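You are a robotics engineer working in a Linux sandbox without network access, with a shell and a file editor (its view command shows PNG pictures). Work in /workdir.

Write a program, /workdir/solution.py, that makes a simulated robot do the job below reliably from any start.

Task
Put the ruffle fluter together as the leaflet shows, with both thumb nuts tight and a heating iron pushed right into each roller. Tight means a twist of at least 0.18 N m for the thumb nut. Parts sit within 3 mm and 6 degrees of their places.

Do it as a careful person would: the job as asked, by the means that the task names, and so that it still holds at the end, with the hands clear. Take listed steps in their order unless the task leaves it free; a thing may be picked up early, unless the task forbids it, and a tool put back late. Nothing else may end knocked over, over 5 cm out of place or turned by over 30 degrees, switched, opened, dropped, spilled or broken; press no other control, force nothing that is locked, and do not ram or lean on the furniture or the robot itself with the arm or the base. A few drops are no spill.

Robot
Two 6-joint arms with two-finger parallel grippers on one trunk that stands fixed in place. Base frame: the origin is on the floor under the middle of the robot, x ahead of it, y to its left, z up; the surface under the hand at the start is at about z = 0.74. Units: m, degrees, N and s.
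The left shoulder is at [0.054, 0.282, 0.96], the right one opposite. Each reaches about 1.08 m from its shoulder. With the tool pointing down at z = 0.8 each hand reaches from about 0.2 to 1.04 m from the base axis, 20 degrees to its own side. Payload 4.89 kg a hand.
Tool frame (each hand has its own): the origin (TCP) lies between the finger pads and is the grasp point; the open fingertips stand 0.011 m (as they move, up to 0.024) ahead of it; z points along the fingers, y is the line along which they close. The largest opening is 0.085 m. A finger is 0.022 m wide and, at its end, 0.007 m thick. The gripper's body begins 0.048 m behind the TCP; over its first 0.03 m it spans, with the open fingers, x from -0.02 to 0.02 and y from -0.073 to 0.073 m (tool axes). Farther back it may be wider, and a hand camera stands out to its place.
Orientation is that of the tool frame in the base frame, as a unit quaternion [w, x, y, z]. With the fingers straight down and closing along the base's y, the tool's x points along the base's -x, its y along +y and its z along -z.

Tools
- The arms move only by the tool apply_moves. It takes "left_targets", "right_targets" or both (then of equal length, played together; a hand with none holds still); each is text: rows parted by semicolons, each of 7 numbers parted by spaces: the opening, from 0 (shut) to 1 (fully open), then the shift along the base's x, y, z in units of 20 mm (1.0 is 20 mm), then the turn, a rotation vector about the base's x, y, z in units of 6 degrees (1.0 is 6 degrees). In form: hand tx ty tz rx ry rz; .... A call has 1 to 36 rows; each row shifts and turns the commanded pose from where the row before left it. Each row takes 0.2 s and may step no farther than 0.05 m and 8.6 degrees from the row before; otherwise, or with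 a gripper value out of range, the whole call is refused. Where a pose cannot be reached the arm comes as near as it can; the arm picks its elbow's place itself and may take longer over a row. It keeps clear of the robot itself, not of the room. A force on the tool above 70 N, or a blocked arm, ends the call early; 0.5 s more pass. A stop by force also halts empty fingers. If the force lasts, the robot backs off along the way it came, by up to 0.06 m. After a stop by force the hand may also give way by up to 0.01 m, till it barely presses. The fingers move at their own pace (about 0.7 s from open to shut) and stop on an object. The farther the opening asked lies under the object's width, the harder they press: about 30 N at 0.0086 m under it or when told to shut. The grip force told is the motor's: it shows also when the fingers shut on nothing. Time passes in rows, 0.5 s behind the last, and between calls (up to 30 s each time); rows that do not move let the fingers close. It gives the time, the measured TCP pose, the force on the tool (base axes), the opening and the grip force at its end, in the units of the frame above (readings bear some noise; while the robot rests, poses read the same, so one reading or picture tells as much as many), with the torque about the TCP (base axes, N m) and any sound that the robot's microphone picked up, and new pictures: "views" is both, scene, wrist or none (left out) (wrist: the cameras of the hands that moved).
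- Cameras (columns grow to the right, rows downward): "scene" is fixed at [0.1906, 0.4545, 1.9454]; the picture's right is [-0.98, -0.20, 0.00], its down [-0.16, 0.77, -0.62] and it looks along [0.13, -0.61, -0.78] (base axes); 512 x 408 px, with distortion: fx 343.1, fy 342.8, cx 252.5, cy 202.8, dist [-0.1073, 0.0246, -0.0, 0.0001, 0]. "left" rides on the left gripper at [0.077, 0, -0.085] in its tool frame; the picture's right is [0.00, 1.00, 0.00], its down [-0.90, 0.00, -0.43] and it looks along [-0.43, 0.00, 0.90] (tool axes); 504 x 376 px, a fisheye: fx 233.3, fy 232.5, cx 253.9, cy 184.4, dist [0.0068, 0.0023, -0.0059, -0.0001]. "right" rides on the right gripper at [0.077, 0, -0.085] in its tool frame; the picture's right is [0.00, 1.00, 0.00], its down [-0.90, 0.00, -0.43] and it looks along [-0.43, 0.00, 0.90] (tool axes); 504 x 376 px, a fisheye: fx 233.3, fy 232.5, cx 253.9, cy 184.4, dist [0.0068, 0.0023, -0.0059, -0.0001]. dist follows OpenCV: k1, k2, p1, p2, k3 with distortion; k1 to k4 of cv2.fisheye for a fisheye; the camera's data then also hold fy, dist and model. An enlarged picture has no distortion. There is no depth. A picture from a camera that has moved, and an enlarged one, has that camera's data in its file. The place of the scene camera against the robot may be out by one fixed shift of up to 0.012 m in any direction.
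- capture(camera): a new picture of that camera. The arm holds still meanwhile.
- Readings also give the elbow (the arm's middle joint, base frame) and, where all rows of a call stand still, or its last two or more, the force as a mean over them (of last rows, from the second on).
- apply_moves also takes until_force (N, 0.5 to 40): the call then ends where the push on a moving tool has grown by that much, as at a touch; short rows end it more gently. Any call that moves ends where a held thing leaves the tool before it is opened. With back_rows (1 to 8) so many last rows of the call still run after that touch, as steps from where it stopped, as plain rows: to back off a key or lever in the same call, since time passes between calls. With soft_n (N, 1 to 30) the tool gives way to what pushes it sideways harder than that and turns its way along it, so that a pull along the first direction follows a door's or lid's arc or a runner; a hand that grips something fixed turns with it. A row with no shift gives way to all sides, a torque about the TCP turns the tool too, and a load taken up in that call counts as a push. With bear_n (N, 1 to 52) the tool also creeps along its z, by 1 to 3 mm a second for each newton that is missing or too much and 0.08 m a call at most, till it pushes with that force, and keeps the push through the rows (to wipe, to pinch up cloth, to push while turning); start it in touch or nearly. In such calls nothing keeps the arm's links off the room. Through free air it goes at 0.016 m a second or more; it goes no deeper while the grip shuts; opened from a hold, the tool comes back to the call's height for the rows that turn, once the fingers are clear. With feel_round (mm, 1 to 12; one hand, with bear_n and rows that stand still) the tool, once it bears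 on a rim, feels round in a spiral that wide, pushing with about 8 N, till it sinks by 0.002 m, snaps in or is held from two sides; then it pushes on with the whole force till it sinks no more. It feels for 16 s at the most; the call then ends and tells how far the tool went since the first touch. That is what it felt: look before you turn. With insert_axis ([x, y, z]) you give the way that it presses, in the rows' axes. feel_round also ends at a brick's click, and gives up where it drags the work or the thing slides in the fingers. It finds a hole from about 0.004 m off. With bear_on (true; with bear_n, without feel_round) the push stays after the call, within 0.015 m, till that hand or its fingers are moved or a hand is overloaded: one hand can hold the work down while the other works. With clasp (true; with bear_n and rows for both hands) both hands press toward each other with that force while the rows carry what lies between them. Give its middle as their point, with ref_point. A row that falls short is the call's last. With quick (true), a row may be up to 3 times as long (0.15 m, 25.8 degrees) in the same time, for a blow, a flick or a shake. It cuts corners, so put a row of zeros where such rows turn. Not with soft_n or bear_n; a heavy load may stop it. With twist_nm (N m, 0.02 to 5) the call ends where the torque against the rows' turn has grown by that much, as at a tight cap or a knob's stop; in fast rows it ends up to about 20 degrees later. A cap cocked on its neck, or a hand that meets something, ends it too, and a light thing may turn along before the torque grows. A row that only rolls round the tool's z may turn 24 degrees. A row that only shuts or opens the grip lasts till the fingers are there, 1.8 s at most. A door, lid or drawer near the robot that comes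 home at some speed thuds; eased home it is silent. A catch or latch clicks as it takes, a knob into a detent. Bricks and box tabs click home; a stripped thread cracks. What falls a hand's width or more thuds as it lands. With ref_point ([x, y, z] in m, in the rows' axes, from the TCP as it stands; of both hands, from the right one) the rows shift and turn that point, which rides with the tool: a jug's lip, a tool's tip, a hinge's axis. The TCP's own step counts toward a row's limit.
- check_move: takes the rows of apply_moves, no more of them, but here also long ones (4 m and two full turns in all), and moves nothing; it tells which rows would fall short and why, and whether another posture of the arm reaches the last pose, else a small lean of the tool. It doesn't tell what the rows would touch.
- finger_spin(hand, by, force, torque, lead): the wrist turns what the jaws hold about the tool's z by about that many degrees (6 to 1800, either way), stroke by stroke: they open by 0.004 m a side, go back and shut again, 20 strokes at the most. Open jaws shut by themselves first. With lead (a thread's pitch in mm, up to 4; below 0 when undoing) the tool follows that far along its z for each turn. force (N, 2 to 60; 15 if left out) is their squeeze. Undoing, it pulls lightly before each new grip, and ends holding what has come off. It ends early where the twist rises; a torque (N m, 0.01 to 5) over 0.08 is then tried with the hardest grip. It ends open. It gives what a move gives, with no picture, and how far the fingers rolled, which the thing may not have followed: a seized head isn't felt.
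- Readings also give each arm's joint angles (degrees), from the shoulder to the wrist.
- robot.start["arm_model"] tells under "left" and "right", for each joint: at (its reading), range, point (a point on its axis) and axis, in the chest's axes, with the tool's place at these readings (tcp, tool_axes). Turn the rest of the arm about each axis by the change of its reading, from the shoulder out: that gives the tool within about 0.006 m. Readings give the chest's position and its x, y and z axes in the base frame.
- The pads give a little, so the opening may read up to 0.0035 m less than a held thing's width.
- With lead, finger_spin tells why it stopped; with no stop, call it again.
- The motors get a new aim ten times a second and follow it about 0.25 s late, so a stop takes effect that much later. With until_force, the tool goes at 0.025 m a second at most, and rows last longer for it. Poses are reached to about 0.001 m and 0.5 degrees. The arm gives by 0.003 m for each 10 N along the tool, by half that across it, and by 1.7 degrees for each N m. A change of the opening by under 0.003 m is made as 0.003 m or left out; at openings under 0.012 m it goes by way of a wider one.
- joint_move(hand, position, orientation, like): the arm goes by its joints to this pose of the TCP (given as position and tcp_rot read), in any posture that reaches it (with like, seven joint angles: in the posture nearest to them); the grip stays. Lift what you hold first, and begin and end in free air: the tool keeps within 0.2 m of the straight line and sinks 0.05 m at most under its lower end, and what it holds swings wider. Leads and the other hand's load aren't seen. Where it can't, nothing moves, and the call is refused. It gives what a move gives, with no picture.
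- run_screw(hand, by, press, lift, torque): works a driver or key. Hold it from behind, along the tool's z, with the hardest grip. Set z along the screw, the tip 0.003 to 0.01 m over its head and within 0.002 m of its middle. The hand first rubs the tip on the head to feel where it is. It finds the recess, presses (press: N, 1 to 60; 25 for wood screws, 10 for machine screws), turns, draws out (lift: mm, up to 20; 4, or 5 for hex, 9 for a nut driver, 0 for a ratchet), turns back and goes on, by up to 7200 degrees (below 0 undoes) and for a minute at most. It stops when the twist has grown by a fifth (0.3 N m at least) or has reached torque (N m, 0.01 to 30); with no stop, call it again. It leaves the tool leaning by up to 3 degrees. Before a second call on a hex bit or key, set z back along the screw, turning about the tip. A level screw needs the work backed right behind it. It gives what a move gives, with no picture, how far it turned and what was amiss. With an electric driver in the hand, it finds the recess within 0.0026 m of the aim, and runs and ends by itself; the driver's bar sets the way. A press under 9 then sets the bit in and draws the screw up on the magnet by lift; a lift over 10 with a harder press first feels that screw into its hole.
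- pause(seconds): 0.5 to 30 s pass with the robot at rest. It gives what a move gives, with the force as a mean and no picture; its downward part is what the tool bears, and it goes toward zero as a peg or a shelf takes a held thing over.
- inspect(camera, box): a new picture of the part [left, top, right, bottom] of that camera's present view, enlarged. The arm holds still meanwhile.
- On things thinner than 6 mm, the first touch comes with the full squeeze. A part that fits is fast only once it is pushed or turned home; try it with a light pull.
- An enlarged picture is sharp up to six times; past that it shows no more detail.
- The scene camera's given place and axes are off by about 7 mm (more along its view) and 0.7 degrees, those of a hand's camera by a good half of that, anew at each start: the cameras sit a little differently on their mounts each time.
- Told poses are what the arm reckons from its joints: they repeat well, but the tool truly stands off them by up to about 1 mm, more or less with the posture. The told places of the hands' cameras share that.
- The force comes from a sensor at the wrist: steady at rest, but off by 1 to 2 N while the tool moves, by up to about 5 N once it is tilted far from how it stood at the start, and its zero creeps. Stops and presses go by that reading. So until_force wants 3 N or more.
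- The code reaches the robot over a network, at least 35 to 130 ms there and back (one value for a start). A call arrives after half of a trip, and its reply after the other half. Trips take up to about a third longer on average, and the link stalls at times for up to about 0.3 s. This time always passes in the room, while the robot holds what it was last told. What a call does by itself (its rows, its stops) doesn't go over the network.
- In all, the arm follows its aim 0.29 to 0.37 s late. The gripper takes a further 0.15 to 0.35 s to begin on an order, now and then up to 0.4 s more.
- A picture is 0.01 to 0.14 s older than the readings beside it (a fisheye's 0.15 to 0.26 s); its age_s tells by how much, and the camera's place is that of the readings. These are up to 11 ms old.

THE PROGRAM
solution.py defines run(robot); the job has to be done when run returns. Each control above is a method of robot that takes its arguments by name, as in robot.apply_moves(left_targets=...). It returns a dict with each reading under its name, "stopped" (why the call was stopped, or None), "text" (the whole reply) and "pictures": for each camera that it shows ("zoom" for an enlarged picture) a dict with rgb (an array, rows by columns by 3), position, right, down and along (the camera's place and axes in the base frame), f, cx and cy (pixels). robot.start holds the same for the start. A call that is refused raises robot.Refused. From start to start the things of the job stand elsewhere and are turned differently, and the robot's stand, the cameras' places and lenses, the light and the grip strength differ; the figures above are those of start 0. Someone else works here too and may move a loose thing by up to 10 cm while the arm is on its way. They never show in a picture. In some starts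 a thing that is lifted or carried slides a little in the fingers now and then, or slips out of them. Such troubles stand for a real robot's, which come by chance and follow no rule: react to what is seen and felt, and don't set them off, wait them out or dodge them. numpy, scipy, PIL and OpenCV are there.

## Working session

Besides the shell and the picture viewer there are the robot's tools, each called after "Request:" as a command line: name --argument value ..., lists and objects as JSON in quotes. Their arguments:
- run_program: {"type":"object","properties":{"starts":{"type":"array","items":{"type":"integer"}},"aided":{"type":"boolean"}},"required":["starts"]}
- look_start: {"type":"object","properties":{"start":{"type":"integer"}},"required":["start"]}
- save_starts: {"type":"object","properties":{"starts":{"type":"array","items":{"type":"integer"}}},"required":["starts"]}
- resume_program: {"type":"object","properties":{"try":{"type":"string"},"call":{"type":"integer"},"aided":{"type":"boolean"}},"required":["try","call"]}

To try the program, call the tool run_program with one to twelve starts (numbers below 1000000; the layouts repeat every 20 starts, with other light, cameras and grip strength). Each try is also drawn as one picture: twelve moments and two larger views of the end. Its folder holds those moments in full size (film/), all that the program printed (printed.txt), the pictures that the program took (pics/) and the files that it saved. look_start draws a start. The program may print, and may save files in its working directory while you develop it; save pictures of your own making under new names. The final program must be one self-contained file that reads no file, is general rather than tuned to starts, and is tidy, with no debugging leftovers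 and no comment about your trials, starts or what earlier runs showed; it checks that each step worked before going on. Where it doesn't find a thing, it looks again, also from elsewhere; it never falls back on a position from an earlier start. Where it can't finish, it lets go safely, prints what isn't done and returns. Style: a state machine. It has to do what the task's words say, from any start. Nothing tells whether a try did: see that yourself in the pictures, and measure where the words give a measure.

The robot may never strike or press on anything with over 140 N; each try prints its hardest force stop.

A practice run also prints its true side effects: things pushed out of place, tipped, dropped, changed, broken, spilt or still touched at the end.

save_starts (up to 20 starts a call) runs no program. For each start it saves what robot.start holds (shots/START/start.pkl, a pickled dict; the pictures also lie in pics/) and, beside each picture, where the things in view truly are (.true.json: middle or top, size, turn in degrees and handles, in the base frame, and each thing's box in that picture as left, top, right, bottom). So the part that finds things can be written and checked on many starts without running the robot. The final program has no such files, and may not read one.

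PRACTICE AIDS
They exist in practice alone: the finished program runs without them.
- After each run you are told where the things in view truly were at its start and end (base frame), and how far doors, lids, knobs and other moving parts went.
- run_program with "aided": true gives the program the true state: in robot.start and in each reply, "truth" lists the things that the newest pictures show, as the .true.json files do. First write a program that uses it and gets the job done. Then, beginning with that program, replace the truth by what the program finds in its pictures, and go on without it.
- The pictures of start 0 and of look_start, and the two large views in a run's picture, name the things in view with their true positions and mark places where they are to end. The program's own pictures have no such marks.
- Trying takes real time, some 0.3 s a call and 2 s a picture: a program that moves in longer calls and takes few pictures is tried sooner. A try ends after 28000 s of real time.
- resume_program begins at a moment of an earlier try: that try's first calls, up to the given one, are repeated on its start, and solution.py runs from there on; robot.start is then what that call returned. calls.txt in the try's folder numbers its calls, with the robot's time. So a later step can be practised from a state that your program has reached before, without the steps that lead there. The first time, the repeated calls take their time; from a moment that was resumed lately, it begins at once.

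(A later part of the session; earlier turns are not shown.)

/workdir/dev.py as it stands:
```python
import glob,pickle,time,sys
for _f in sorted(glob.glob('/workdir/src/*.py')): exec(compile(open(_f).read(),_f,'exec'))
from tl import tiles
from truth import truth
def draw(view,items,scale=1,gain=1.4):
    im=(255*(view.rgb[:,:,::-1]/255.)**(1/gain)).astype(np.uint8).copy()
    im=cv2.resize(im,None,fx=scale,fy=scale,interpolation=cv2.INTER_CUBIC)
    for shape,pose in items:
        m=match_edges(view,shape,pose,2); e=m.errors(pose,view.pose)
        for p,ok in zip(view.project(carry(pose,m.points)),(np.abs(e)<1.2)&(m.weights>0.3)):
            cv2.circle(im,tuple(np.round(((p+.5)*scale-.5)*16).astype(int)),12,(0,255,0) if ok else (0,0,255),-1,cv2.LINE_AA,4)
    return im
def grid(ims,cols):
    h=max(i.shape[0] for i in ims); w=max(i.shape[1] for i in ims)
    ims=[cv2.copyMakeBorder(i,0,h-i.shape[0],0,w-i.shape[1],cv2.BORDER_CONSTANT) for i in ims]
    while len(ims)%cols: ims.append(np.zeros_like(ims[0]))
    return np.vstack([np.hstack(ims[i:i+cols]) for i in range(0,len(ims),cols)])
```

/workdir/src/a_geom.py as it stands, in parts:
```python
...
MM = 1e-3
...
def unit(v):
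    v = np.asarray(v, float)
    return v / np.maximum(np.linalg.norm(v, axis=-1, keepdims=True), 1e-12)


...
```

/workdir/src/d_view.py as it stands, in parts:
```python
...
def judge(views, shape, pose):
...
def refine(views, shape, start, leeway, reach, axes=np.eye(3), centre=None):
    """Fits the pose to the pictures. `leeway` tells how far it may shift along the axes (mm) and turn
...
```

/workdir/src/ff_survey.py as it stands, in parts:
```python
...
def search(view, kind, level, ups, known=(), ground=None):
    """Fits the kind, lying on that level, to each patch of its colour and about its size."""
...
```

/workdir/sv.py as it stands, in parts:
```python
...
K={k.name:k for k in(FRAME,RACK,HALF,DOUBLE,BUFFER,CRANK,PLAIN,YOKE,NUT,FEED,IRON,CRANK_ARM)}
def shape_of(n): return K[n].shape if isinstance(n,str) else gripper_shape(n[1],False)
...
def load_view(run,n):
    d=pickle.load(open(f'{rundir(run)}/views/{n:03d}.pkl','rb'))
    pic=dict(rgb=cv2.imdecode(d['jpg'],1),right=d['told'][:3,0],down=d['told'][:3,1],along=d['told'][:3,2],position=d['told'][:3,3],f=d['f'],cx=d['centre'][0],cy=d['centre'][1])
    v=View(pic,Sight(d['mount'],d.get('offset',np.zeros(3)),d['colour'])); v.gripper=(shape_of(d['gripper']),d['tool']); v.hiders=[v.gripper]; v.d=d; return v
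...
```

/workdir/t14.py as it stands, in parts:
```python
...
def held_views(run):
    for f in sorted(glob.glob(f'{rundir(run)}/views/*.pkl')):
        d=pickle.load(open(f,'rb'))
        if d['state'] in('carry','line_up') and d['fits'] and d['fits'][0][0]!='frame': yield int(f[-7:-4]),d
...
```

```bash
cd /workdir; cat lg.sh; grep -n "buffer" runs/023_start108/log.txt | head -5; awk '/left rubber buffer/{f=1} f' runs/023_start108/log.txt | grep -v "^   at\|trim" | head -70 | cut -c1-210
```

```text
#!/bin/bash
# lg.sh RUN : compact log
grep -v "^PICK\|^CARRY\|^LINE_UP\|^INSERT\|^LET_GO\|^CHECK" $(ls -d /workdir/runs/*$1 | tail -1)/log.txt | sed 's/vs start//; s/grasp vs nominal (tool axes)/G/; s/; the commanded pose.*//; s/the force on the tool changed by as much as was asked/touch/; s/, / /g; s/-0\.0\b/0/g; s/\b0\.0\b/0/g'
25:    rubber buffer [0.8339, 0.1402, 0.7472] yaw -16.9 up [0.0, -0.0, 1.0] q 0.82
26:    rubber buffer [1.002, 0.3003, 0.7472] yaw -42.8 up [0.0, 0.0, 1.0] q 0.8
483:CHOOSE call 705 view 135 t 1368.6 left rubber buffer
484:   plan left rubber buffer [0.834, 0.14, 0.747] -> left rubber buffer tilts 0 0 grip [0.0, -0.0, 31.1] [0.0, -1.0, -0.0] open 30.8 standoff 6.0 cost 4.5 goalcost 0.0 cpu 2.0
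486:   fit 135 rubber buffer share 0.98 merit 138 vs start [-1.0, -0.5, 0.0] [0.0, 0.0, -0.1]
CHOOSE call 705 view 135 t 1368.6 left rubber buffer
   plan left rubber buffer [0.834, 0.14, 0.747] -> left rubber buffer tilts 0 0 grip [0.0, -0.0, 31.1] [0.0, -1.0, -0.0] open 30.8 standoff 6.0 cost 4.5 goalcost 0.0 cpu 2.0
PICK call 705 view 135 t 1368.6 
   fit 135 rubber buffer share 0.98 merit 138 vs start [-1.0, -0.5, 0.0] [0.0, 0.0, -0.1]
   opening 18.0 grasp vs nominal (tool axes) [-0.3, -0.0, 0.0] [-0.1, -0.1, -0.1]
CARRY call 714 view 136 t 1386.3 
   fit 136 rubber buffer share 0.68 merit 44 vs start [-0.1, -0.8, 0.0] [0.0, -0.8, 0.0]
   fit 136 rubber buffer share 0.68 merit 44 vs start [4.7, -0.8, 5.6] [0.0, 31.5, 0.0]
   fit 136 rubber buffer share 0.84 merit 86 vs start [7.5, -0.5, 9.6] [0.1, 28.7, 0.3]
   opening 18.0 grasp vs nominal (tool axes) [-0.5, -0.8, 0.1] [-0.0, -0.9, -0.0]
LINE_UP call 717 view 137 t 1394.9 
   fit 137 rubber buffer share 0.55 merit 12 vs start [0.3, 1.0, -1.2] [-0.2, 1.8, -0.4]
   fit 137 rubber buffer share 0.59 merit 23 vs start [3.1, 1.3, 7.9] [-0.6, 21.6, -0.5]
   fit 137 rubber buffer share 0.78 merit 68 vs start [7.6, 1.4, 8.9] [-0.3, 30.4, -0.3]
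   fit 138 frame share 0.88 merit 81 vs start [-0.5, -0.1, 0.0] [0.0, 0.0, 0.0]
   opening 18.0 grasp vs nominal (tool axes) [-2.2, 0.5, 2.4] [-0.7, -11.3, -0.4]
INSERT call 721 view 139 t 1401.7 
LET_GO call 722 view 139 t 1403.8 
CHECK call 724 view 139 t 1406.7 
   fit 139 frame share 0.7 merit 80 vs start [0.1, -0.0, 0.0] [0.0, 0.0, 0.0]
   fit 139 rubber buffer share 0.44 merit -16 vs start [-0.2, -0.2, 2.9] [1.3, 2.5, 0.7]
   fit 140 frame share 0.57 merit 55 vs start [-0.1, 0.1, 0.0] [0.0, 0.0, 0.0]
   fit 140 rubber buffer share 0.39 merit -26 vs start [0.2, 0.3, 40.7] [3.5, -1.3, -0.2]
   fit 141 frame share 0.77 merit 87 vs start [-0.5, 0.2, 0.0] [0.0, 0.0, 0.0]
   fit 141 rubber buffer share 0.32 merit -41 vs start [0.0, 0.1, 2.5] [-0.7, 0.6, 0.8]
   !!! Trouble the rubber buffer is not to be seen in its place
RECOVER call 733 view 142 t 1424.5 
SEEK call 733 view 142 t 1424.5 
   examine 147 rubber buffer [0.796, 0.137, 0.747] 0.53 -> rubber buffer [0.78, 0.122, 0.757] [1.0, 0.0, 0.0] 0.26
   true rubber buffer [0.999, 0.3, 0.747] -43.0 0
   true rubber buffer [0.751, 0.088, 0.848] -90.0 20
   last loose rubber buffer [0.8501, 0.0839, 0.7496] up [1.0, 0.0, -0.0] q 0.77
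CHOOSE call 763 view 152 t 1486.7 left rubber buffer
   plan left rubber buffer [1.002, 0.3, 0.747] -> left rubber buffer tilts 30 30 grip [0.0, -12.0, 27.8] [0.0, -0.87, -0.5] open 30.8 standoff 2.0 cost 10.2 goalcost 0.0 cpu 0.8
PICK call 763 view 152 t 1486.7 
   fit 152 rubber buffer share 0.98 merit 134 vs start [-1.6, -0.5, 0.0] [-0.0, -0.0, 0.3]
   opening 18.0 grasp vs nominal (tool axes) [-0.1, 0.0, 0.1] [0.1, -0.3, -0.0]
CARRY call 771 view 153 t 1523.9 
   fit 153 rubber buffer share 0.67 merit 40 vs start [0.1, -0.3, -0.4] [0.0, 0.4, -0.5]
   fit 153 rubber buffer share 0.67 merit 40 vs start [3.4, -0.3, 6.9] [0.2, 30.1, -0.4]
   fit 153 rubber buffer share 0.84 merit 80 vs start [4.0, -0.2, 9.3] [-0.0, 28.4, 0.1]
   opening 18.0 grasp vs nominal (tool axes) [-0.2, -0.3, -0.3] [-0.1, 0.1, -0.4]
LINE_UP call 774 view 154 t 1531.6 
   fit 154 rubber buffer share 0.68 merit 43 vs start [-0.1, 0.7, -0.2] [-0.2, -0.6, -0.1]
   fit 154 rubber buffer share 0.68 merit 43 vs start [3.0, 0.7, 7.1] [-0.2, 29.3, -0.2]
   fit 154 rubber buffer share 0.82 merit 72 vs start [3.8, 0.9, 9.6] [-0.4, 26.0, -0.0]
   fit 155 frame share 0.59 merit 13 vs start [-0.4, -0.1, 0.0] [0.0, 0.0, 0.0]
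   opening 18.0 grasp vs nominal (tool axes) [-0.4, 0.4, -0.4] [-0.3, -0.5, -0.4]
INSERT call 781 view 156 t 1539.8 
   stop 782 left [0.7385, 0.0887, 0.8785] stopped in row 8 (left hand): the force on the tool changed by as much as was asked; the commanded pose now lies on the row's line, as far along as the tool got 
LINE_UP call 783 view 156 t 1543.3 
   fit 156 rubber buffer share 0.69 merit 44 vs start [0.0, 0.3, 0.2] [-0.3, 0.1, -0.4]
   fit 156 rubber buffer share 0.69 merit 44 vs start [3.0, 0.3, 7.5] [-0.2, 30.0, -0.4]
   fit 156 rubber buffer share 0.8 merit 67 vs start [4.6, 0.3, 9.4] [-0.2, 29.0, 0.2]
   fit 157 frame share 0.61 merit 18 vs start [-0.5, -0.1, 0.0] [0.0, 0.0, 0.0]
   opening 18.0 grasp vs nominal (tool axes) [-3.1, 0.7, 3.6] [-0.3, -1.3, -0.2]
INSERT call 790 view 158 t 1552.3 
   stop 791 left [0.7349, 0.0878, 0.8803] stopped in row 8 (left hand): the force on the tool changed by as much as was asked; the commanded pose now lies on the row's line, as far along as the tool got 
LINE_UP call 792 view 158 t 1555.7 
   fit 158 rubber buffer share 0.84 merit 76 vs start [-0.0, -0.2, 0.1] [0.0, -0.1, -0.4]
   fit 158 rubber buffer share 0.84 merit 76 vs start [3.3, -0.2, 8.8] [0.1, 25.4, -0.4]
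   fit 159 frame share 0.64 merit 21 vs start [-0.4, -0.3, 0.0] [0.0, 0.0, 0.0]
   opening 18.0 grasp vs nominal (tool axes) [-3.1, 0.5, 3.7] [-0.5, -1.4, -0.6]
INSERT call 799 view 160 t 1561.9 
   stop 800 left [0.7349, 0.0877, 0.8787] stopped in row 8 (left hand): the force on the tool changed by as much as was asked; the commanded pose now lies on the row's line, as far along as the tool got 
LINE_UP call 801 view 160 t 1565.8 
   fit 160 rubber buffer share 0.79 merit 67 vs start [-0.0, 0.0, -0.3] [0.0, -0.0, 0.5]
   fit 160 rubber buffer share 0.8 merit 69 vs start [3.6, 0.0, 8.4] [-0.1, 25.5, 0.5]
   fit 160 rubber buffer share 0.79 merit 68 vs start [9.2, 0.0, 8.6] [-0.1, 25.5, 0.5]
   fit 161 frame share 0.64 merit 23 vs start [-0.3, 0.0, 0.0] [0.0, 0.0, 0.0]
```

```bash
cd /workdir; python3 sv.py 023_start108 136-141 -c 3 -s 0.8
```

```text
(no output)
```

View /workdir/v/a.png

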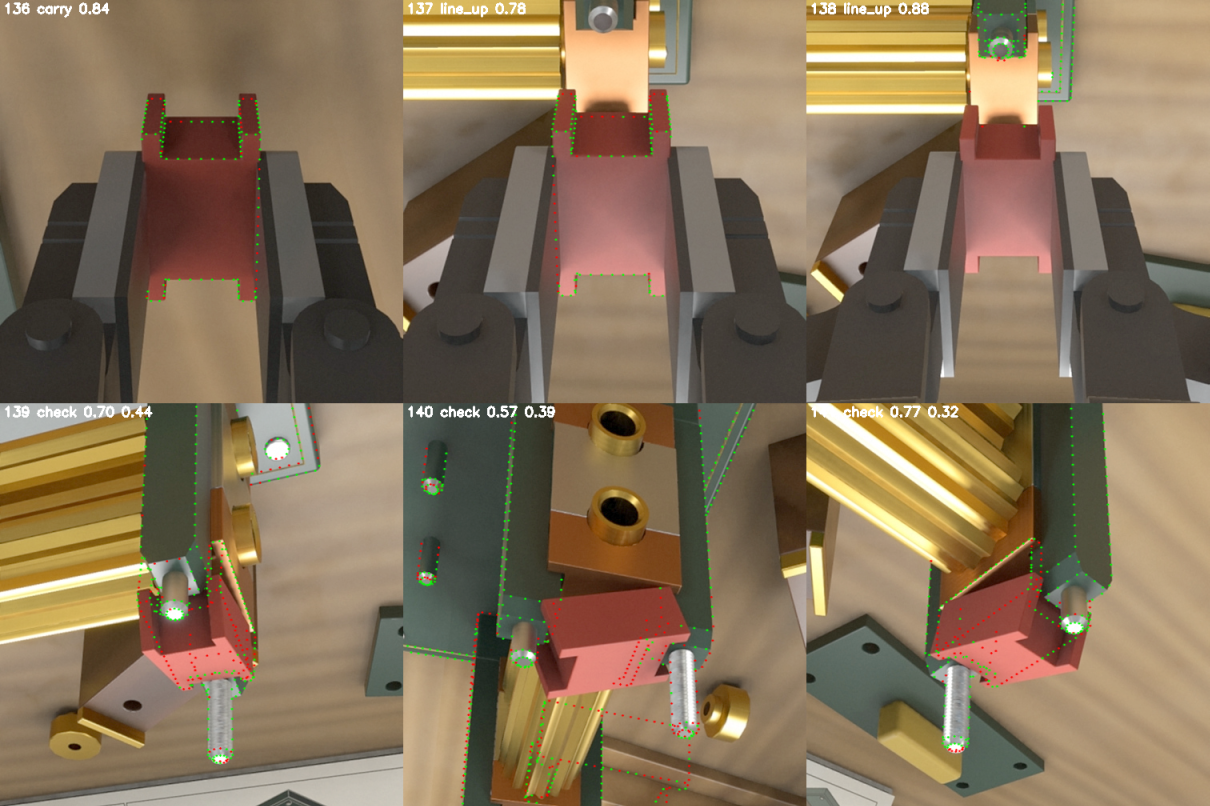

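```bash
cd /workdir; cat t14.py; sed -n 1,60p sv.py; cat t13.py | head -40
```

```text
from sv import *
import re
def held_views(run):
    for f in sorted(glob.glob(f'{rundir(run)}/views/*.pkl')):
        d=pickle.load(open(f,'rb'))
        if d['state'] in('carry','line_up') and d['fits'] and d['fits'][0][0]!='frame': yield int(f[-7:-4]),d
if __name__=='__main__':
  ims=[]
  for run in sys.argv[2:]:
    prev=None
    for n,d in held_views(run):
        name,pose,share,start,hid=d['fits'][0]
        if not re.search(sys.argv[1],name): continue
        v=load_view(run,n); v.hiders=[(shape_of(a),b) for a,b in hid]
        if d['state']=='line_up' and prev is not None and prev[0]==n-1: start=d['tool']@prev[1]
        t=time.time(); fit=in_fingers(v,Thing(K[name],start),d['tool'],0.2); prev=n,inverse(d['tool'])@fit.pose
        c=K[name].shape.middle; R=d['tool'][:3,:3]
        print(run[4:],n,d['state'],name,round(fit.share,2),'was',round(share,2),np.round(R.T@(carry(fit.pose,c)-carry(start,c))/MM,1),np.round(R.T@np.degrees(untwist(fit.pose@inverse(start))[3:]),1),round(time.time()-t,1))
        c=(v.project(carry(fit.pose,c))*2).astype(int); im=cv2.copyMakeBorder(draw(v,[(K[name].shape,fit.pose)],2),300,300,300,300,0); im=im[c[1]+40:c[1]+480,c[0]+190:c[0]+410].copy(); cv2.putText(im,str(n),(4,16),0,.55,(255,255,255),2); ims.append(im)
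  cv2.imwrite('v/a.png',grid(ims[:24],8))
# show saved views with their fits: sv.py RUN n n n ... [-s scale] [-c cols] [-g]
from dev import *
K={k.name:k for k in(FRAME,RACK,HALF,DOUBLE,BUFFER,CRANK,PLAIN,YOKE,NUT,FEED,IRON,CRANK_ARM)}
def shape_of(n): return K[n].shape if isinstance(n,str) else gripper_shape(n[1],False)
def rundir(r): return r if '/' in r else sorted(glob.glob(f'/workdir/runs/*{r}'))[-1]
def load_view(run,n):
    d=pickle.load(open(f'{rundir(run)}/views/{n:03d}.pkl','rb'))
    pic=dict(rgb=cv2.imdecode(d['jpg'],1),right=d['told'][:3,0],down=d['told'][:3,1],along=d['told'][:3,2],position=d['told'][:3,3],f=d['f'],cx=d['centre'][0],cy=d['centre'][1])
    v=View(pic,Sight(d['mount'],d.get('offset',np.zeros(3)),d['colour'])); v.gripper=(shape_of(d['gripper']),d['tool']); v.hiders=[v.gripper]; v.d=d; return v
def picture(run,n,scale=1,grip=False,plain=False):
    v=load_view(run,n); d=v.d; im=draw(v,[],scale)
    fits=[] if plain else d['fits'] if d['state'] not in('survey','seek') else sorted(d['fits'],key=lambda f:-f[2])[:12]
    last={}
    for f in fits: last[(f[0],*np.round(f[1][:2,3]/.03))]=max(f,last.get((f[0],*np.round(f[1][:2,3]/.03)),f),key=lambda f:f[2])
    for name,pose,share,start,hiders in last.values():
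        v.hiders=[(shape_of(a),b) for a,b in hiders]
        o=draw(v,[(shape_of(name),pose)],scale); m=(o!=draw(v,[],scale)).any(2); im[m]=o[m]
    if grip:
        for c in v.gripper[0].corners:
            m=v.silhouette([(type('S',(),dict(corners=[c])),v.gripper[1])])
            for k in cv2.findContours(cv2.resize(m,None,fx=scale,fy=scale,interpolation=cv2.INTER_NEAREST),cv2.RETR_EXTERNAL,cv2.CHAIN_APPROX_SIMPLE)[0]: cv2.polylines(im,[k],True,(255,200,0),1)
    cv2.putText(im,f"{n} {d['state']} "+' '.join(f'{f[2]:.2f}' for f in last.values())[:30],(4,16),0,.55,(255,255,255),2); return im
def scene_of(run,snap=None):
    d=pickle.load(open(f'{rundir(run)}/snap/{snap}.pkl' if snap else sorted(glob.glob(f'{rundir(run)}/snap/*.pkl'),key=lambda f:int(f.split('/')[-1][:-4]))[0],'rb'))
    th=lambda t:t and Thing(K[t[0]],t[1],t[2]); sc=Scene()
    sc.frame,sc.rack,sc.loose=th(d['frame']),th(d['rack']),[th(t) for t in d['loose']]
    sc.fitted={s:th(d['fitted'][s.name]) for s in sc.steps if s.name in d['fitted']}
    sc.ground=Ground.__new__(Ground); sc.ground.__dict__.update(d['ground']); sc.workplace=d['workplace']; return sc
class NoHands:
    def __init__(s,scene): s.scene=scene
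if __name__=='__main__':
    import argparse; ap=argparse.ArgumentParser(); ap.add_argument('run'); ap.add_argument('n',nargs='+'); ap.add_argument('-s',type=float,default=1); ap.add_argument('-c',type=int,default=3); ap.add_argument('-g',action='store_true'); ap.add_argument('-p',action='store_true'); a=ap.parse_args()
    ns=[(r,k) for x in a.n for r,y in [x.split(':') if ':' in x else (a.run,x)] for k in (range(int(y.split('-')[0]),int(y.split('-')[-1])+1))]
    im=grid([picture(r,n,max(1,int(a.s)),a.g,a.p) for r,n in ns],min(a.c,len(ns)))
    cv2.imwrite('v/a.png',im if a.s>=1 else cv2.resize(im,None,fx=a.s,fy=a.s,interpolation=cv2.INTER_AREA))
from sv import *
import types
def setup(run,snap):
    sc=scene_of(run,snap); st=pickle.load(open(rundir(run)+'/start.pkl','rb'))
    h=Hands(types.SimpleNamespace(start=st),sc); return sc,h,Planner(h)
def ground_picture(sc,k=4):
    g=sc.ground; im=cv2.cvtColor((np.clip(g.heights/0.1,0,1)*200+55*~g.free).astype(np.uint8),cv2.COLOR_GRAY2BGR); im=cv2.resize(im,None,fx=k,fy=k,interpolation=cv2.INTER_NEAREST)
    for t in sc.things():
        p=((carry(t.pose,t.kind.shape.hull)[:,:2]-g.CORNER)/g.CELL*k+k/2)[:,::-1].astype(np.int32)
        cv2.polylines(im,[cv2.convexHull(np.ascontiguousarray(p))],True,(0,255,0) if t in sc.loose else (0,128,255),1)
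    return im[::-1,::-1]
if __name__=='__main__':
    sc,h,pl=setup('022_start29',407)
    t=[t for t in sc.loose if t.kind is HALF][0]; print(np.round(sc.in_fluter(t),3))
    for g in HALF.grips:
        tilt=angle_between(-Z,(t.pose@g.tool)[:3,2])
        if tilt<62:
            c=[pl.taking(a,t,g)[0] for a in h.arms]
            print(round(tilt),round(g.width/MM),np.round((t.pose@g.tool)[:3,1],1),round(g.cost,1),np.round(c,1),end=' | ')
    cv2.imwrite('v/a.png',ground_picture(sc))
```

```bash
cd /workdir; cat > t17.py <<'E'
from t14 import *
import copy
def scaled(shape,s):
    c=copy.copy(shape); m=shape.middle; s=np.array(s)
    c.points=(shape.points-m)*s+m
    so=shape.solids.copy(); n=so[...,:3]/s; d=so[...,3]+so[...,:3]@m-n@m; k=np.linalg.norm(n,axis=-1); c.solids=np.concatenate([n/k[...,None],(d/k)[...,None]],-1)
    return c
if __name__=='__main__':
  for run in sys.argv[2:]:
    for n,d in held_views(run):
        name,pose,share,start,hid=d['fits'][0]
        if not re.search(sys.argv[1],name) or d['state']!='carry': continue
        v=load_view(run,n); v.hiders=[(shape_of(a),b) for a,b in hid]
        tool=d['tool']; closing=tool[:3,1]; level=unit(np.cross(Z,closing)); down=np.cross(level,closing)
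        out=[]
        for s in (1,.98,.96,.94,.92,.9):
            sh=scaled(K[name].shape,(s,1,1))
            f=judge([v],sh,refine([v],sh,start,(0.3,1,0.3,1,1,1),1.5*MM,np.column_stack([level,closing,down])))
            out.append(round(f.share,2))
        print(run[4:],n,d['gripper'][1],round(abs(closing@start[:3,0])),out)
E
python3 t17.py buffer 023_start108 023_start105 023_start118 022_start23 022_start27 022_start32; python3 t17.py half 023_start108 022_start23
```

```text
start108 136 18 1 [0.63, 0.79, 0.94, 0.94, 0.84, 0.67]
start108 153 18 1 [0.64, 0.79, 0.83, 0.92, 0.85, 0.65]
start108 166 18 1 [0.68, 0.74, 0.88, 0.86, 0.75, 0.63]
start108 183 18 1 [0.7, 0.83, 0.97, 0.92, 0.81, 0.63]
start108 200 18 1 [0.69, 0.81, 0.91, 0.93, 0.77, 0.68]
start108 217 18 1 [0.72, 0.85, 0.9, 0.91, 0.76, 0.63]
start105 105 18 1 [0.69, 0.9, 0.92, 0.85, 0.72, 0.59]
start105 114 18 1 [0.76, 0.91, 0.93, 0.83, 0.76, 0.62]
start118 107 18 1 [0.66, 0.73, 0.85, 0.86, 0.79, 0.62]
start118 112 18 1 [0.7, 0.79, 0.92, 0.9, 0.84, 0.66]
start23 132 18 1 [0.76, 0.92, 0.97, 0.82, 0.72, 0.67]
start23 136 31 0 [0.82, 0.77, 0.65, 0.65, 0.66, 0.49]
start23 140 18 1 [0.77, 0.85, 0.91, 0.91, 0.76, 0.64]
start27 89 18 1 [0.61, 0.63, 0.78, 0.84, 0.74, 0.63]
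start27 93 18 1 [0.37, 0.34, 0.31, 0.29, 0.29, 0.27]
start27 97 18 1 [0.7, 0.85, 0.9, 0.84, 0.84, 0.58]
start27 102 18 1 [0.68, 0.76, 0.91, 0.9, 0.71, 0.58]
start27 108 19 1 [0.8, 0.82, 0.73, 0.69, 0.58, 0.53]
start32 63 18 1 [0.63, 0.66, 0.87, 0.84, 0.74, 0.63]
start32 67 18 1 [0.66, 0.7, 0.89, 0.87, 0.77, 0.68]
start108 33 19 1 [0.96, 0.92, 0.84, 0.66, 0.66, 0.62]
start108 44 32 0 [0.74, 0.74, 0.74, 0.74, 0.8, 0.81]
start108 48 19 1 [0.99, 0.97, 0.75, 0.67, 0.66, 0.65]
start108 79 19 1 [0.96, 0.96, 0.79, 0.63, 0.62, 0.59]
start108 84 19 1 [0.93, 0.93, 0.89, 0.72, 0.65, 0.59]
start108 89 19 1 [0.86, 0.9, 0.8, 0.58, 0.6, 0.59]
start108 95 19 1 [0.84, 0.87, 0.75, 0.57, 0.49, 0.48]
start108 100 19 1 [0.96, 0.93, 0.8, 0.69, 0.64, 0.59]
start108 114 32 0 [0.9, 0.83, 0.72, 0.63, 0.66, 0.58]
start108 118 19 1 [0.9, 0.88, 0.86, 0.75, 0.67, 0.64]
start108 123 19 1 [0.87, 0.83, 0.76, 0.66, 0.56, 0.52]
start108 129 19 1 [0.81, 0.9, 0.82, 0.62, 0.57, 0.57]
start23 31 19 1 [0.93, 0.93, 0.75, 0.7, 0.66, 0.65]
start23 35 19 1 [0.97, 0.94, 0.78, 0.7, 0.67, 0.68]
start23 124 19 1 [0.95, 0.91, 0.74, 0.69, 0.64, 0.63]
start23 128 19 1 [0.93, 0.84, 0.74, 0.64, 0.62, 0.57]
```

```bash
cd /workdir; f(){ awk -v a="$2" 'index($0,a){f=1} f' runs/023_start$1/log.txt | grep -v "^   at\|trim\|^PICK\|^CARRY\|^LINE_UP\|^INSERT\|^LET_GO\|^RECOVER\|fit .* frame" | sed 's/vs start//; s/grasp vs nominal (tool axes)/G/; s/; the commanded pose.*//; s/the force on the tool changed by as much as was asked/touch/; s/, / /g; s/-0\.0\b/0/g; s/\b0\.0\b/0/g' | head -$3 | cut -c1-170; }; echo 111; f 111 "DROP plain" 24; echo 115;  f 115 "DROP feed" 50
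```

```text
111
   DROP plain roller at [0 0 109.0]
   !!! Trouble dropped on purpose
   opening 19.6 G [0 0 -0.7] [0.1 0 -0.2]
SEEK call 340 view 74 t 718.8 
   examine 79 plain roller [0.773 -0.134 0.77] 0.77 -> plain roller [0.743 -0.12 0.782] [0.04 0 1.0] 0.59
   examine 86 plain roller [0.751 -0.121 0.767] 0.9 -> plain roller [0.755 -0.124 0.762] [-0.1 0.02 0.99] 0.59
   true plain roller [0.75 -0.119 0.827] -90.0 33
   last loose plain roller [0.7546 -0.1241 0.7618] up [-0.1 0.02 0.99] q 0.59
CHOOSE call 376 view 86 t 791.8 plain roller
   !!! Trouble the plain roller cannot be taken where it lies
SURVEY call 376 view 86 t 791.8 
   examine 100 heating iron [0.933 -0.299 0.774] 0.67 -> heating iron [0.934 -0.298 0.774] [-0.01 0 1.0] 0.61
   examine 102 heating iron [0.89 -0.299 0.774] 0.52 -> heating iron [0.889 -0.299 0.774] [-0.02 0 1.0] 0.61
   examine 109 plain roller [0.773 -0.136 0.767] 0.48 -> plain roller [0.744 -0.112 0.784] [0.05 0 1.0] 0.68
   examine 111 plain roller [0.818 -0.107 0.767] 0.47 -> plain roller [0.77 -0.11 0.746] [0.21 0 0.98] 0.48
   mount right [1.9 1.2 -2.0 0.5 -0.1 -0.1] [0.2 0.2 0.5]
   mount left [0.4 0 -1.7 0.1 0 0] [-0.2 -0.2 -0.5]
    frame [0.738 -0.1205 0.8048] yaw -90.0 up [0 0 1.0] q 1.0
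    rack [0.8507 -0.3138 0.7605] yaw -89.1 up [0 0 1.0] q 1.0
    yoke [0.8485 0.1445 0.7529] yaw 36.2 up [0 0 1.0] q 0.9
    feed block [0.6086 -0.2681 0.7667] yaw 83.2 up [0 0 1.0] q 0.77
    heating iron [0.9335 -0.2984 0.7744] yaw -89.1 up [-0.01 0 1.0] q 0.61
    heating iron [0.8891 -0.299 0.7737] yaw -88.3 up [-0.02 0 1.0] q 0.61
    thumb nut [0.823 -0.1329 0.7477] yaw 0 up [0 0 1.0] q 0.8
115
   DROP feed block at [-88.0 107.0 168.0]
   !!! Trouble dropped on purpose
   opening 63.1 G [0.3 0 0.3] [0 0 -0.3]
SEEK call 719 view 145 t 1760.5 
   examine 150 feed block [0.842 -0.02 0.767] 0.44 -> feed block [0.854 -0.017 0.755] [0 1.0 0.01] 0.64
   true feed block [0.86 -0.013 0.755] -61.0 90
   last loose feed block [0.8544 -0.0169 0.7547] up [0 1.0 0.01] q 0.64
CHOOSE call 734 view 150 t 1788.1 feed block
   plan left feed block [0.854 -0.017 0.755] -> free spot tilts 15 15 grip [0 15.1 31.1] [0 0.26 -0.97] open 83.8 standoff 0 cost 30.8 goalcost 30.0 cpu 0.8
   fit 150 feed block share 0.61 merit 45  [0.1 0.1 0] [0 0 -0.2]
   opening 72.0 G [-0.1 -0.1 -0.1] [-0.1 -0.2 0.1]
   fit 151 feed block share 0.74 merit 90  [0 0.8 0.2] [0.1 1.4 -0.1]
   fit 151 feed block share 0.75 merit 94  [0.1 0.8 4.4] [0.3 18.0 0]
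   opening 72.0 G [-0.2 0.7 0.1] [0.1 1.1 0.1]
   fit 152 feed block share 0.54 merit 15  [0 -0.1 0.9] [0 0 0]
   fit 152 feed block share 0.66 merit 58  [0.3 -0.2 4.7] [-0.1 15.6 -0.1]
   fit 152 feed block share 0.71 merit 77  [6.7 -0.1 4.2] [0.1 16.0 0.1]
   opening 72.0 G [-0.2 0.6 0.8] [0 0.1 0]
   stop 753 left [0.7632 0.0778 0.77] stopped in row 8 (left hand): touch
CHECK call 755 view 153 t 1845.5 
   fit 153 feed block share 0.71 merit 120  [0.4 1.5 2.1] [-0.1 0.1 0.1]
CHOOSE call 758 view 154 t 1852.6 feed block
   plan right feed block [0.765 0.075 0.755] -> feed block tilts 45 45 grip [0 11.1 38.1] [0 0.71 -0.71] open 83.8 standoff 0 cost 6.5 goalcost 0 cpu 0.1
   fit 154 feed block share 0.6 merit 49  [-0.1 0.1 0] [0 0 0.2]
   opening 72.0 G [-0.2 0 -0.4] [0 -0.3 0]
   fit 155 feed block share 0.75 merit 124  [0 0.8 0.4] [-0.2 -2.1 0.3]
   fit 155 feed block share 0.74 merit 115  [0.1 0.9 4.0] [-0.2 14.2 -0.2]
   opening 72.0 G [-0.4 0.8 -0.1] [-0.3 -2.4 0.1]
   fit 156 feed block share 0.58 merit 39  [0 0.1 0.2] [-0.3 -0.3 0]
   fit 156 feed block share 0.73 merit 109  [0 0 9.2] [0.5 18.6 -0.2]
   opening 72.0 G [2.9 0.8 3.6] [-0.1 -0.5 -0.4]
   stop 779 right [0.6426 -0.1205 0.812] stopped in row 5 (right hand): touch
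   stop 780 right [0.6391 -0.1189 0.8002] stopped in row 2 (right hand): it sank and bears again or is held from two sides
   fit 158 feed block share 0.69 merit 89  [0 0 -0.4] [0.1 -0.1 0]
   fit 158 feed block share 0.69 merit 91  [1.4 0 4.1] [0.1 15.5 0.1]
   fit 158 feed block share 0.79 merit 148  [3.1 -0.5 4.1] [0.1 15.5 0.1]
   opening 72.0 G [-0.4 0.3 6.3] [0 -0.6 -0.4]
   stop 789 right [0.6387 -0.12 0.8103] stopped in row 5 (right hand): touch
   stop 790 right [0.6402 -0.119 0.8] stopped in row 2 (right hand): it sank and bears again or is held from two sides
   fit 160 feed block share 0.8 merit 153  [0 -0.2 -0.2] [0 -0.2 0.2]
   fit 160 feed block share 0.8 merit 153  [1.1 -0.2 5.4] [0 15.2 0.2]
   opening 72.0 G [-0.5 0.1 6.2] [0.1 -0.8 -0.3]
   stop 798 right [0.6387 -0.12 0.8] stopped in row 7 (right hand): touch
   fit 162 feed block share 0.72 merit 113  [0 0 -0.4] [0.1 0 0.1]
   fit 162 feed block share 0.72 merit 118  [1.0 -0.3 5.2] [0.1 15.5 -0.1]
   fit 162 feed block share 0.82 merit 167  [8.2 -0.1 5.2] [0.1 15.5 -0.2]
   opening 72.0 G [0.1 0 5.1] [0.1 -0.7 -0.5]
   stop 806 right [0.6396 -0.1199 0.7998] stopped in row 7 (right hand): touch
   !!! Trouble the feed block does not go in
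   stop 811 right [0.7554 0.0861 0.7874] stopped in row 8 (right hand): touch
```

```bash
cd /workdir; python3 sv.py 023_start115 148-150 154-156 -c 3 -s 0.8; grep -n "feed block" runs/023_start115/log.txt | tail -22 | cut -c1-170
```

```text
592:   fit 171 feed block share 0.38 merit -56 vs start [-0.6, 0.6, 0.0] [0.0, 0.0, -0.0]
593:   !!! Trouble the feed block is not where it was seen
596:   last loose feed block [0.7658, 0.0744, 0.767] up [-0.0, -0.0, 1.0] q 0.74
597:CHOOSE call 847 view 175 t 2076.8 feed block
598:   plan left feed block [0.766, 0.074, 0.767] -> feed block tilts 15 15 grip [0.0, -4.1, 42.1] [-0.0, 0.97, 0.26] open 83.8 standoff 0.0 cost 0.7 goalcost 0.0 cpu 0.3
600:   fit 175 feed block share 0.34 merit -75 vs start [-0.7, 0.8, 0.0] [-0.0, 0.0, -0.0]
601:   !!! Trouble the feed block is not where it was seen
604:   last loose feed block [0.7657, 0.0743, 0.767] up [0.0, 0.0, 1.0] q 0.74
605:CHOOSE call 859 view 179 t 2107.4 feed block
606:   plan left feed block [0.766, 0.074, 0.767] -> feed block tilts 15 15 grip [0.0, 4.1, 42.1] [0.0, -0.97, 0.26] open 83.8 standoff 0.0 cost 0.7 goalcost 0.0 cpu 0.2
608:   fit 179 feed block share 0.3 merit -93 vs start [-0.6, 0.7, 0.0] [0.0, 0.0, 0.0]
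609:   !!! Trouble the feed block is not where it was seen
612:   last loose feed block [0.7659, 0.0741, 0.7669] up [0.0, 0.0, 1.0] q 0.73
613:CHOOSE call 871 view 183 t 2138.5 feed block
614:   plan left feed block [0.766, 0.074, 0.767] -> feed block tilts 15 15 grip [0.0, 4.1, 42.1] [0.0, -0.97, 0.26] open 83.8 standoff 0.0 cost 0.7 goalcost 0.0 cpu 0.3
616:   fit 183 feed block share 0.31 merit -90 vs start [-0.7, 0.9, 0.0] [-0.0, 0.0, 0.0]
617:   !!! Trouble the feed block is not where it was seen
620:   last loose feed block [0.7656, 0.0745, 0.767] up [-0.0, -0.0, 1.0] q 0.74
621:CHOOSE call 883 view 187 t 2169.7 feed block
622:   plan left feed block [0.766, 0.075, 0.767] -> feed block tilts 15 15 grip [0.0, -4.1, 42.1] [-0.0, 0.97, 0.26] open 83.8 standoff 0.0 cost 0.7 goalcost 0.0 cpu 0.3
624:   fit 187 feed block share 0.37 merit -61 vs start [-0.5, 0.6, 0.0] [-0.0, -0.0, -0.0]
625:   !!! Trouble the feed block is not where it was seen
```

View /workdir/v/a.png

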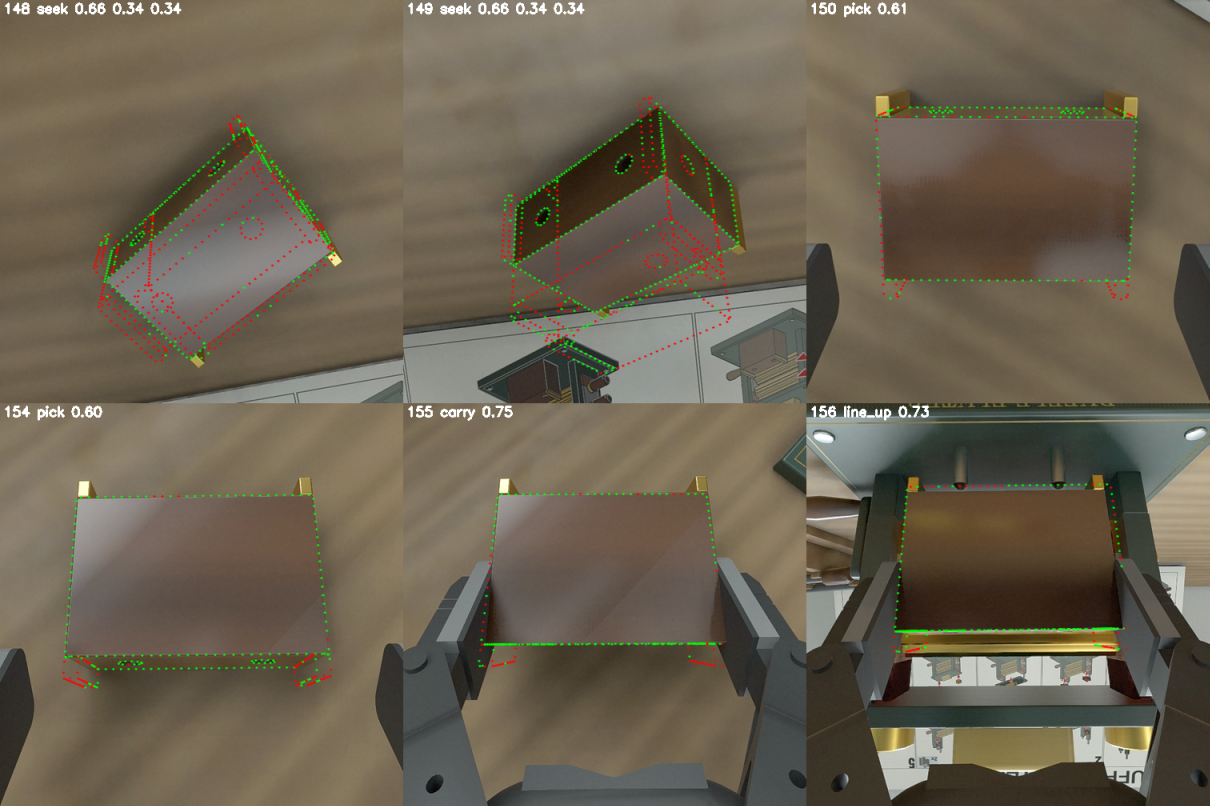

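```bash
cd /workdir; f(){ awk -v a="$2" 'index($0,a){f=1} f' runs/023_start$1/log.txt | grep -v "^   at\|trim\|^PICK\|^CARRY\|^LINE_UP\|^INSERT\|^LET_GO\|^RECOVER\|fit .* frame" | sed 's/vs start//; s/grasp vs nominal (tool axes)/G/; s/; the commanded pose.*//; s/the force on the tool changed by as much as was asked/touch/; s/, / /g; s/-0\.0\b/0/g; s/\b0\.0\b/0/g' | head -$3 | cut -c1-170; }; grep -n "DROP\|!!!\|^SEEK\|^SURVEY" runs/023_start117/log.txt | head -24 | cut -c1-120;  grep -n "DROP\|!!!\|^SEEK\|^SURVEY" runs/023_start113/log.txt | tail -22 | head -8| cut -c1-120
```

```text
1:SURVEY call 0 view 0 t 0 
2:   !!! Trouble the frame does not show clearly enough to measure it
4:SURVEY call 53 view 17 t 82.7 
5:   !!! Trouble the frame does not show clearly enough to measure it
7:SURVEY call 106 view 34 t 191.0 
64:   DROP half bearing at [-166.0, -137.0, 58.0]
65:   !!! Trouble dropped on purpose
68:SEEK call 259 view 76 t 584.2 
263:   !!! Trouble the half bearing cannot be taken where it lies
265:SURVEY call 506 view 122 t 1024.2 
282:   !!! Trouble the half bearing cannot be taken where it lies
284:SURVEY call 556 view 138 t 1124.2 
301:   !!! Trouble the half bearing cannot be taken where it lies
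303:SURVEY call 606 view 154 t 1233.3 
320:   !!! Trouble the half bearing cannot be taken where it lies
322:SURVEY call 656 view 170 t 1352.4 
339:   !!! Trouble the half bearing cannot be taken where it lies
341:SURVEY call 706 view 186 t 1466.5 
358:   !!! Trouble the half bearing cannot be taken where it lies
360:SURVEY call 756 view 202 t 1580.9 
377:   !!! Trouble the half bearing cannot be taken where it lies
379:SURVEY call 806 view 218 t 1703.1 
396:   !!! Trouble the half bearing cannot be taken where it lies
344:SEEK call 519 view 110 t 1384.7 
381:   DROP feed block at [1.0, -46.0, 42.0]
382:   !!! Trouble dropped on purpose
385:SEEK call 580 view 119 t 1659.4 
418:   DROP heating iron at [-79.0, 44.0, 173.0]
419:   !!! Trouble dropped on purpose
422:SEEK call 639 view 130 t 1810.8 
450:   !!! Trouble the heating iron cannot be taken where it lies
```

```bash
cd /workdir; sed -n 7,34p runs/023_start117/log.txt | cut -c1-150; sed -n 64,74p runs/023_start117/log.txt | cut -c1-150; sed -n 262,282p runs/023_start117/log.txt | cut -c1-150 | grep -i "half\|CHOOSE"; python3 sv.py 023_start117 12-16 50 023_start111:78 023_start111:81 023_start113:134 -c 3 -s 0.75
```

```text
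SURVEY call 106 view 34 t 191.0 
   examine 58 plain roller [0.614, -0.105, 0.768] 0.76 -> crank roller [0.623, -0.087, 0.759] [0.25, -0.01, 0.97] 0.84
   examine 60 plain roller [0.8, -0.21, 0.768] 0.75 -> plain roller [0.792, -0.207, 0.783] [-0.0, -0.08, 1.0] 0.79
   examine 62 heating iron [0.89, -0.222, 0.772] 0.81 -> heating iron [0.89, -0.222, 0.772] [-0.01, -0.01, 1.0] 0.74
   examine 64 heating iron [0.91, -0.049, 0.772] 0.69 -> heating iron [0.928, -0.04, 0.747] [-0.01, -0.01, 1.0] 0.35
   examine 66 heating iron [0.847, -0.209, 0.772] 0.6 -> heating iron [0.847, -0.209, 0.772] [0.0, 0.01, 1.0] 0.66
   examine 68 double bearing [0.53, 0.067, 0.753] 0.64 -> double bearing [0.53, 0.066, 0.753] [-0.0, -0.0, 1.0] 0.71
   examine 70 double bearing [0.603, 0.322, 0.753] 0.62 -> double bearing [0.603, 0.322, 0.753] [0.0, -0.01, 1.0] 0.74
   mount right [6.3, -0.4, 0.1, -0.0, 0.1, -0.1] [-0.9, 0.5, -1.9]
   mount left [4.3, -0.9, -9.3, -0.0, 0.2, 0.1] [0.9, -0.5, 1.9]
    frame [0.6878, 0.0302, 0.8031] yaw -90.1 up [0.0, 0.0, 1.0] q 1.0
    rack [0.8061, -0.2121, 0.7588] yaw -107.8 up [0.0, 0.0, 1.0] q 1.0
    crank roller [0.6232, -0.0869, 0.7594] yaw 67.1 up [0.25, -0.01, 0.97] q 0.84
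    plain roller [0.7919, -0.207, 0.7832] yaw -107.8 up [-0.0, -0.08, 1.0] q 0.79
    yoke [0.7704, 0.2303, 0.7512] yaw 115.5 up [0.0, -0.0, 1.0] q 0.88
    feed block [0.8805, 0.1938, 0.7649] yaw -99.9 up [-0.0, -0.0, 1.0] q 0.87
    heating iron [0.8898, -0.2225, 0.7718] yaw -107.7 up [-0.01, -0.01, 1.0] q 0.74
    heating iron [0.847, -0.2091, 0.7716] yaw -107.8 up [0.0, 0.01, 1.0] q 0.66
    thumb nut [0.7677, -0.0583, 0.746] yaw 0.0 up [0.0, -0.0, 1.0] q 0.88
    thumb nut [0.8475, -0.0678, 0.746] yaw -0.2 up [0.0, 0.0, 1.0] q 0.87
    half bearing [0.6533, 0.1873, 0.7463] yaw 113.6 up [-0.0, -0.0, -1.0] q 0.91
    half bearing [0.6348, 0.1335, 0.7463] yaw -89.6 up [0.0, 0.0, -1.0] q 0.79
    half bearing [0.6491, 0.346, 0.7463] yaw -14.6 up [0.0, 0.0, 1.0] q 0.73
    half bearing [0.7612, 0.0689, 0.7463] yaw -159.9 up [-0.0, 0.0, 1.0] q 0.72
    double bearing [0.5298, 0.0657, 0.7533] yaw -107.3 up [-0.0, -0.0, 1.0] q 0.71
    double bearing [0.6027, 0.3225, 0.7532] yaw -159.3 up [0.0, -0.01, 1.0] q 0.74
    rubber buffer [0.6507, 0.4064, 0.7453] yaw 118.1 up [-0.0, 0.0, 1.0] q 0.96
    rubber buffer [0.4179, 0.2872, 0.7453] yaw 46.3 up [-0.0, -0.0, 1.0] q 0.73
   DROP half bearing at [-166.0, -137.0, 58.0]
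   !!! Trouble dropped on purpose
   opening 8.8 grasp vs nominal (tool axes) [0.3, 0.0, 0.9] [-0.1, -0.2, -0.0]
RECOVER call 256 view 76 t 580.0 
SEEK call 259 view 76 t 584.2 
   examine 81 half bearing [0.578, 0.158, 0.746] 0.55 -> half bearing [0.578, 0.157, 0.747] [1.0, -0.0, 0.0] 0.66
   true half bearing [0.7, 0.088, 0.782] 90.0 0
   true half bearing [0.635, 0.133, 0.748] -90.0 180
   true half bearing [0.761, 0.067, 0.748] -161.0 0
   true half bearing [0.577, 0.157, 0.749] 18.0 90
   last loose half bearing [0.5784, 0.1574, 0.7469] up [1.0, -0.0, 0.0] q 0.66
CHOOSE call 506 view 122 t 1024.2 right upper half bearing
   !!! Trouble the half bearing cannot be taken where it lies
    half bearing [0.7617, 0.0668, 0.7463] yaw -161.5 up [-0.0, -0.0, 1.0] q 0.77
CHOOSE call 556 view 138 t 1124.2 right upper half bearing
   !!! Trouble the half bearing cannot be taken where it lies
```

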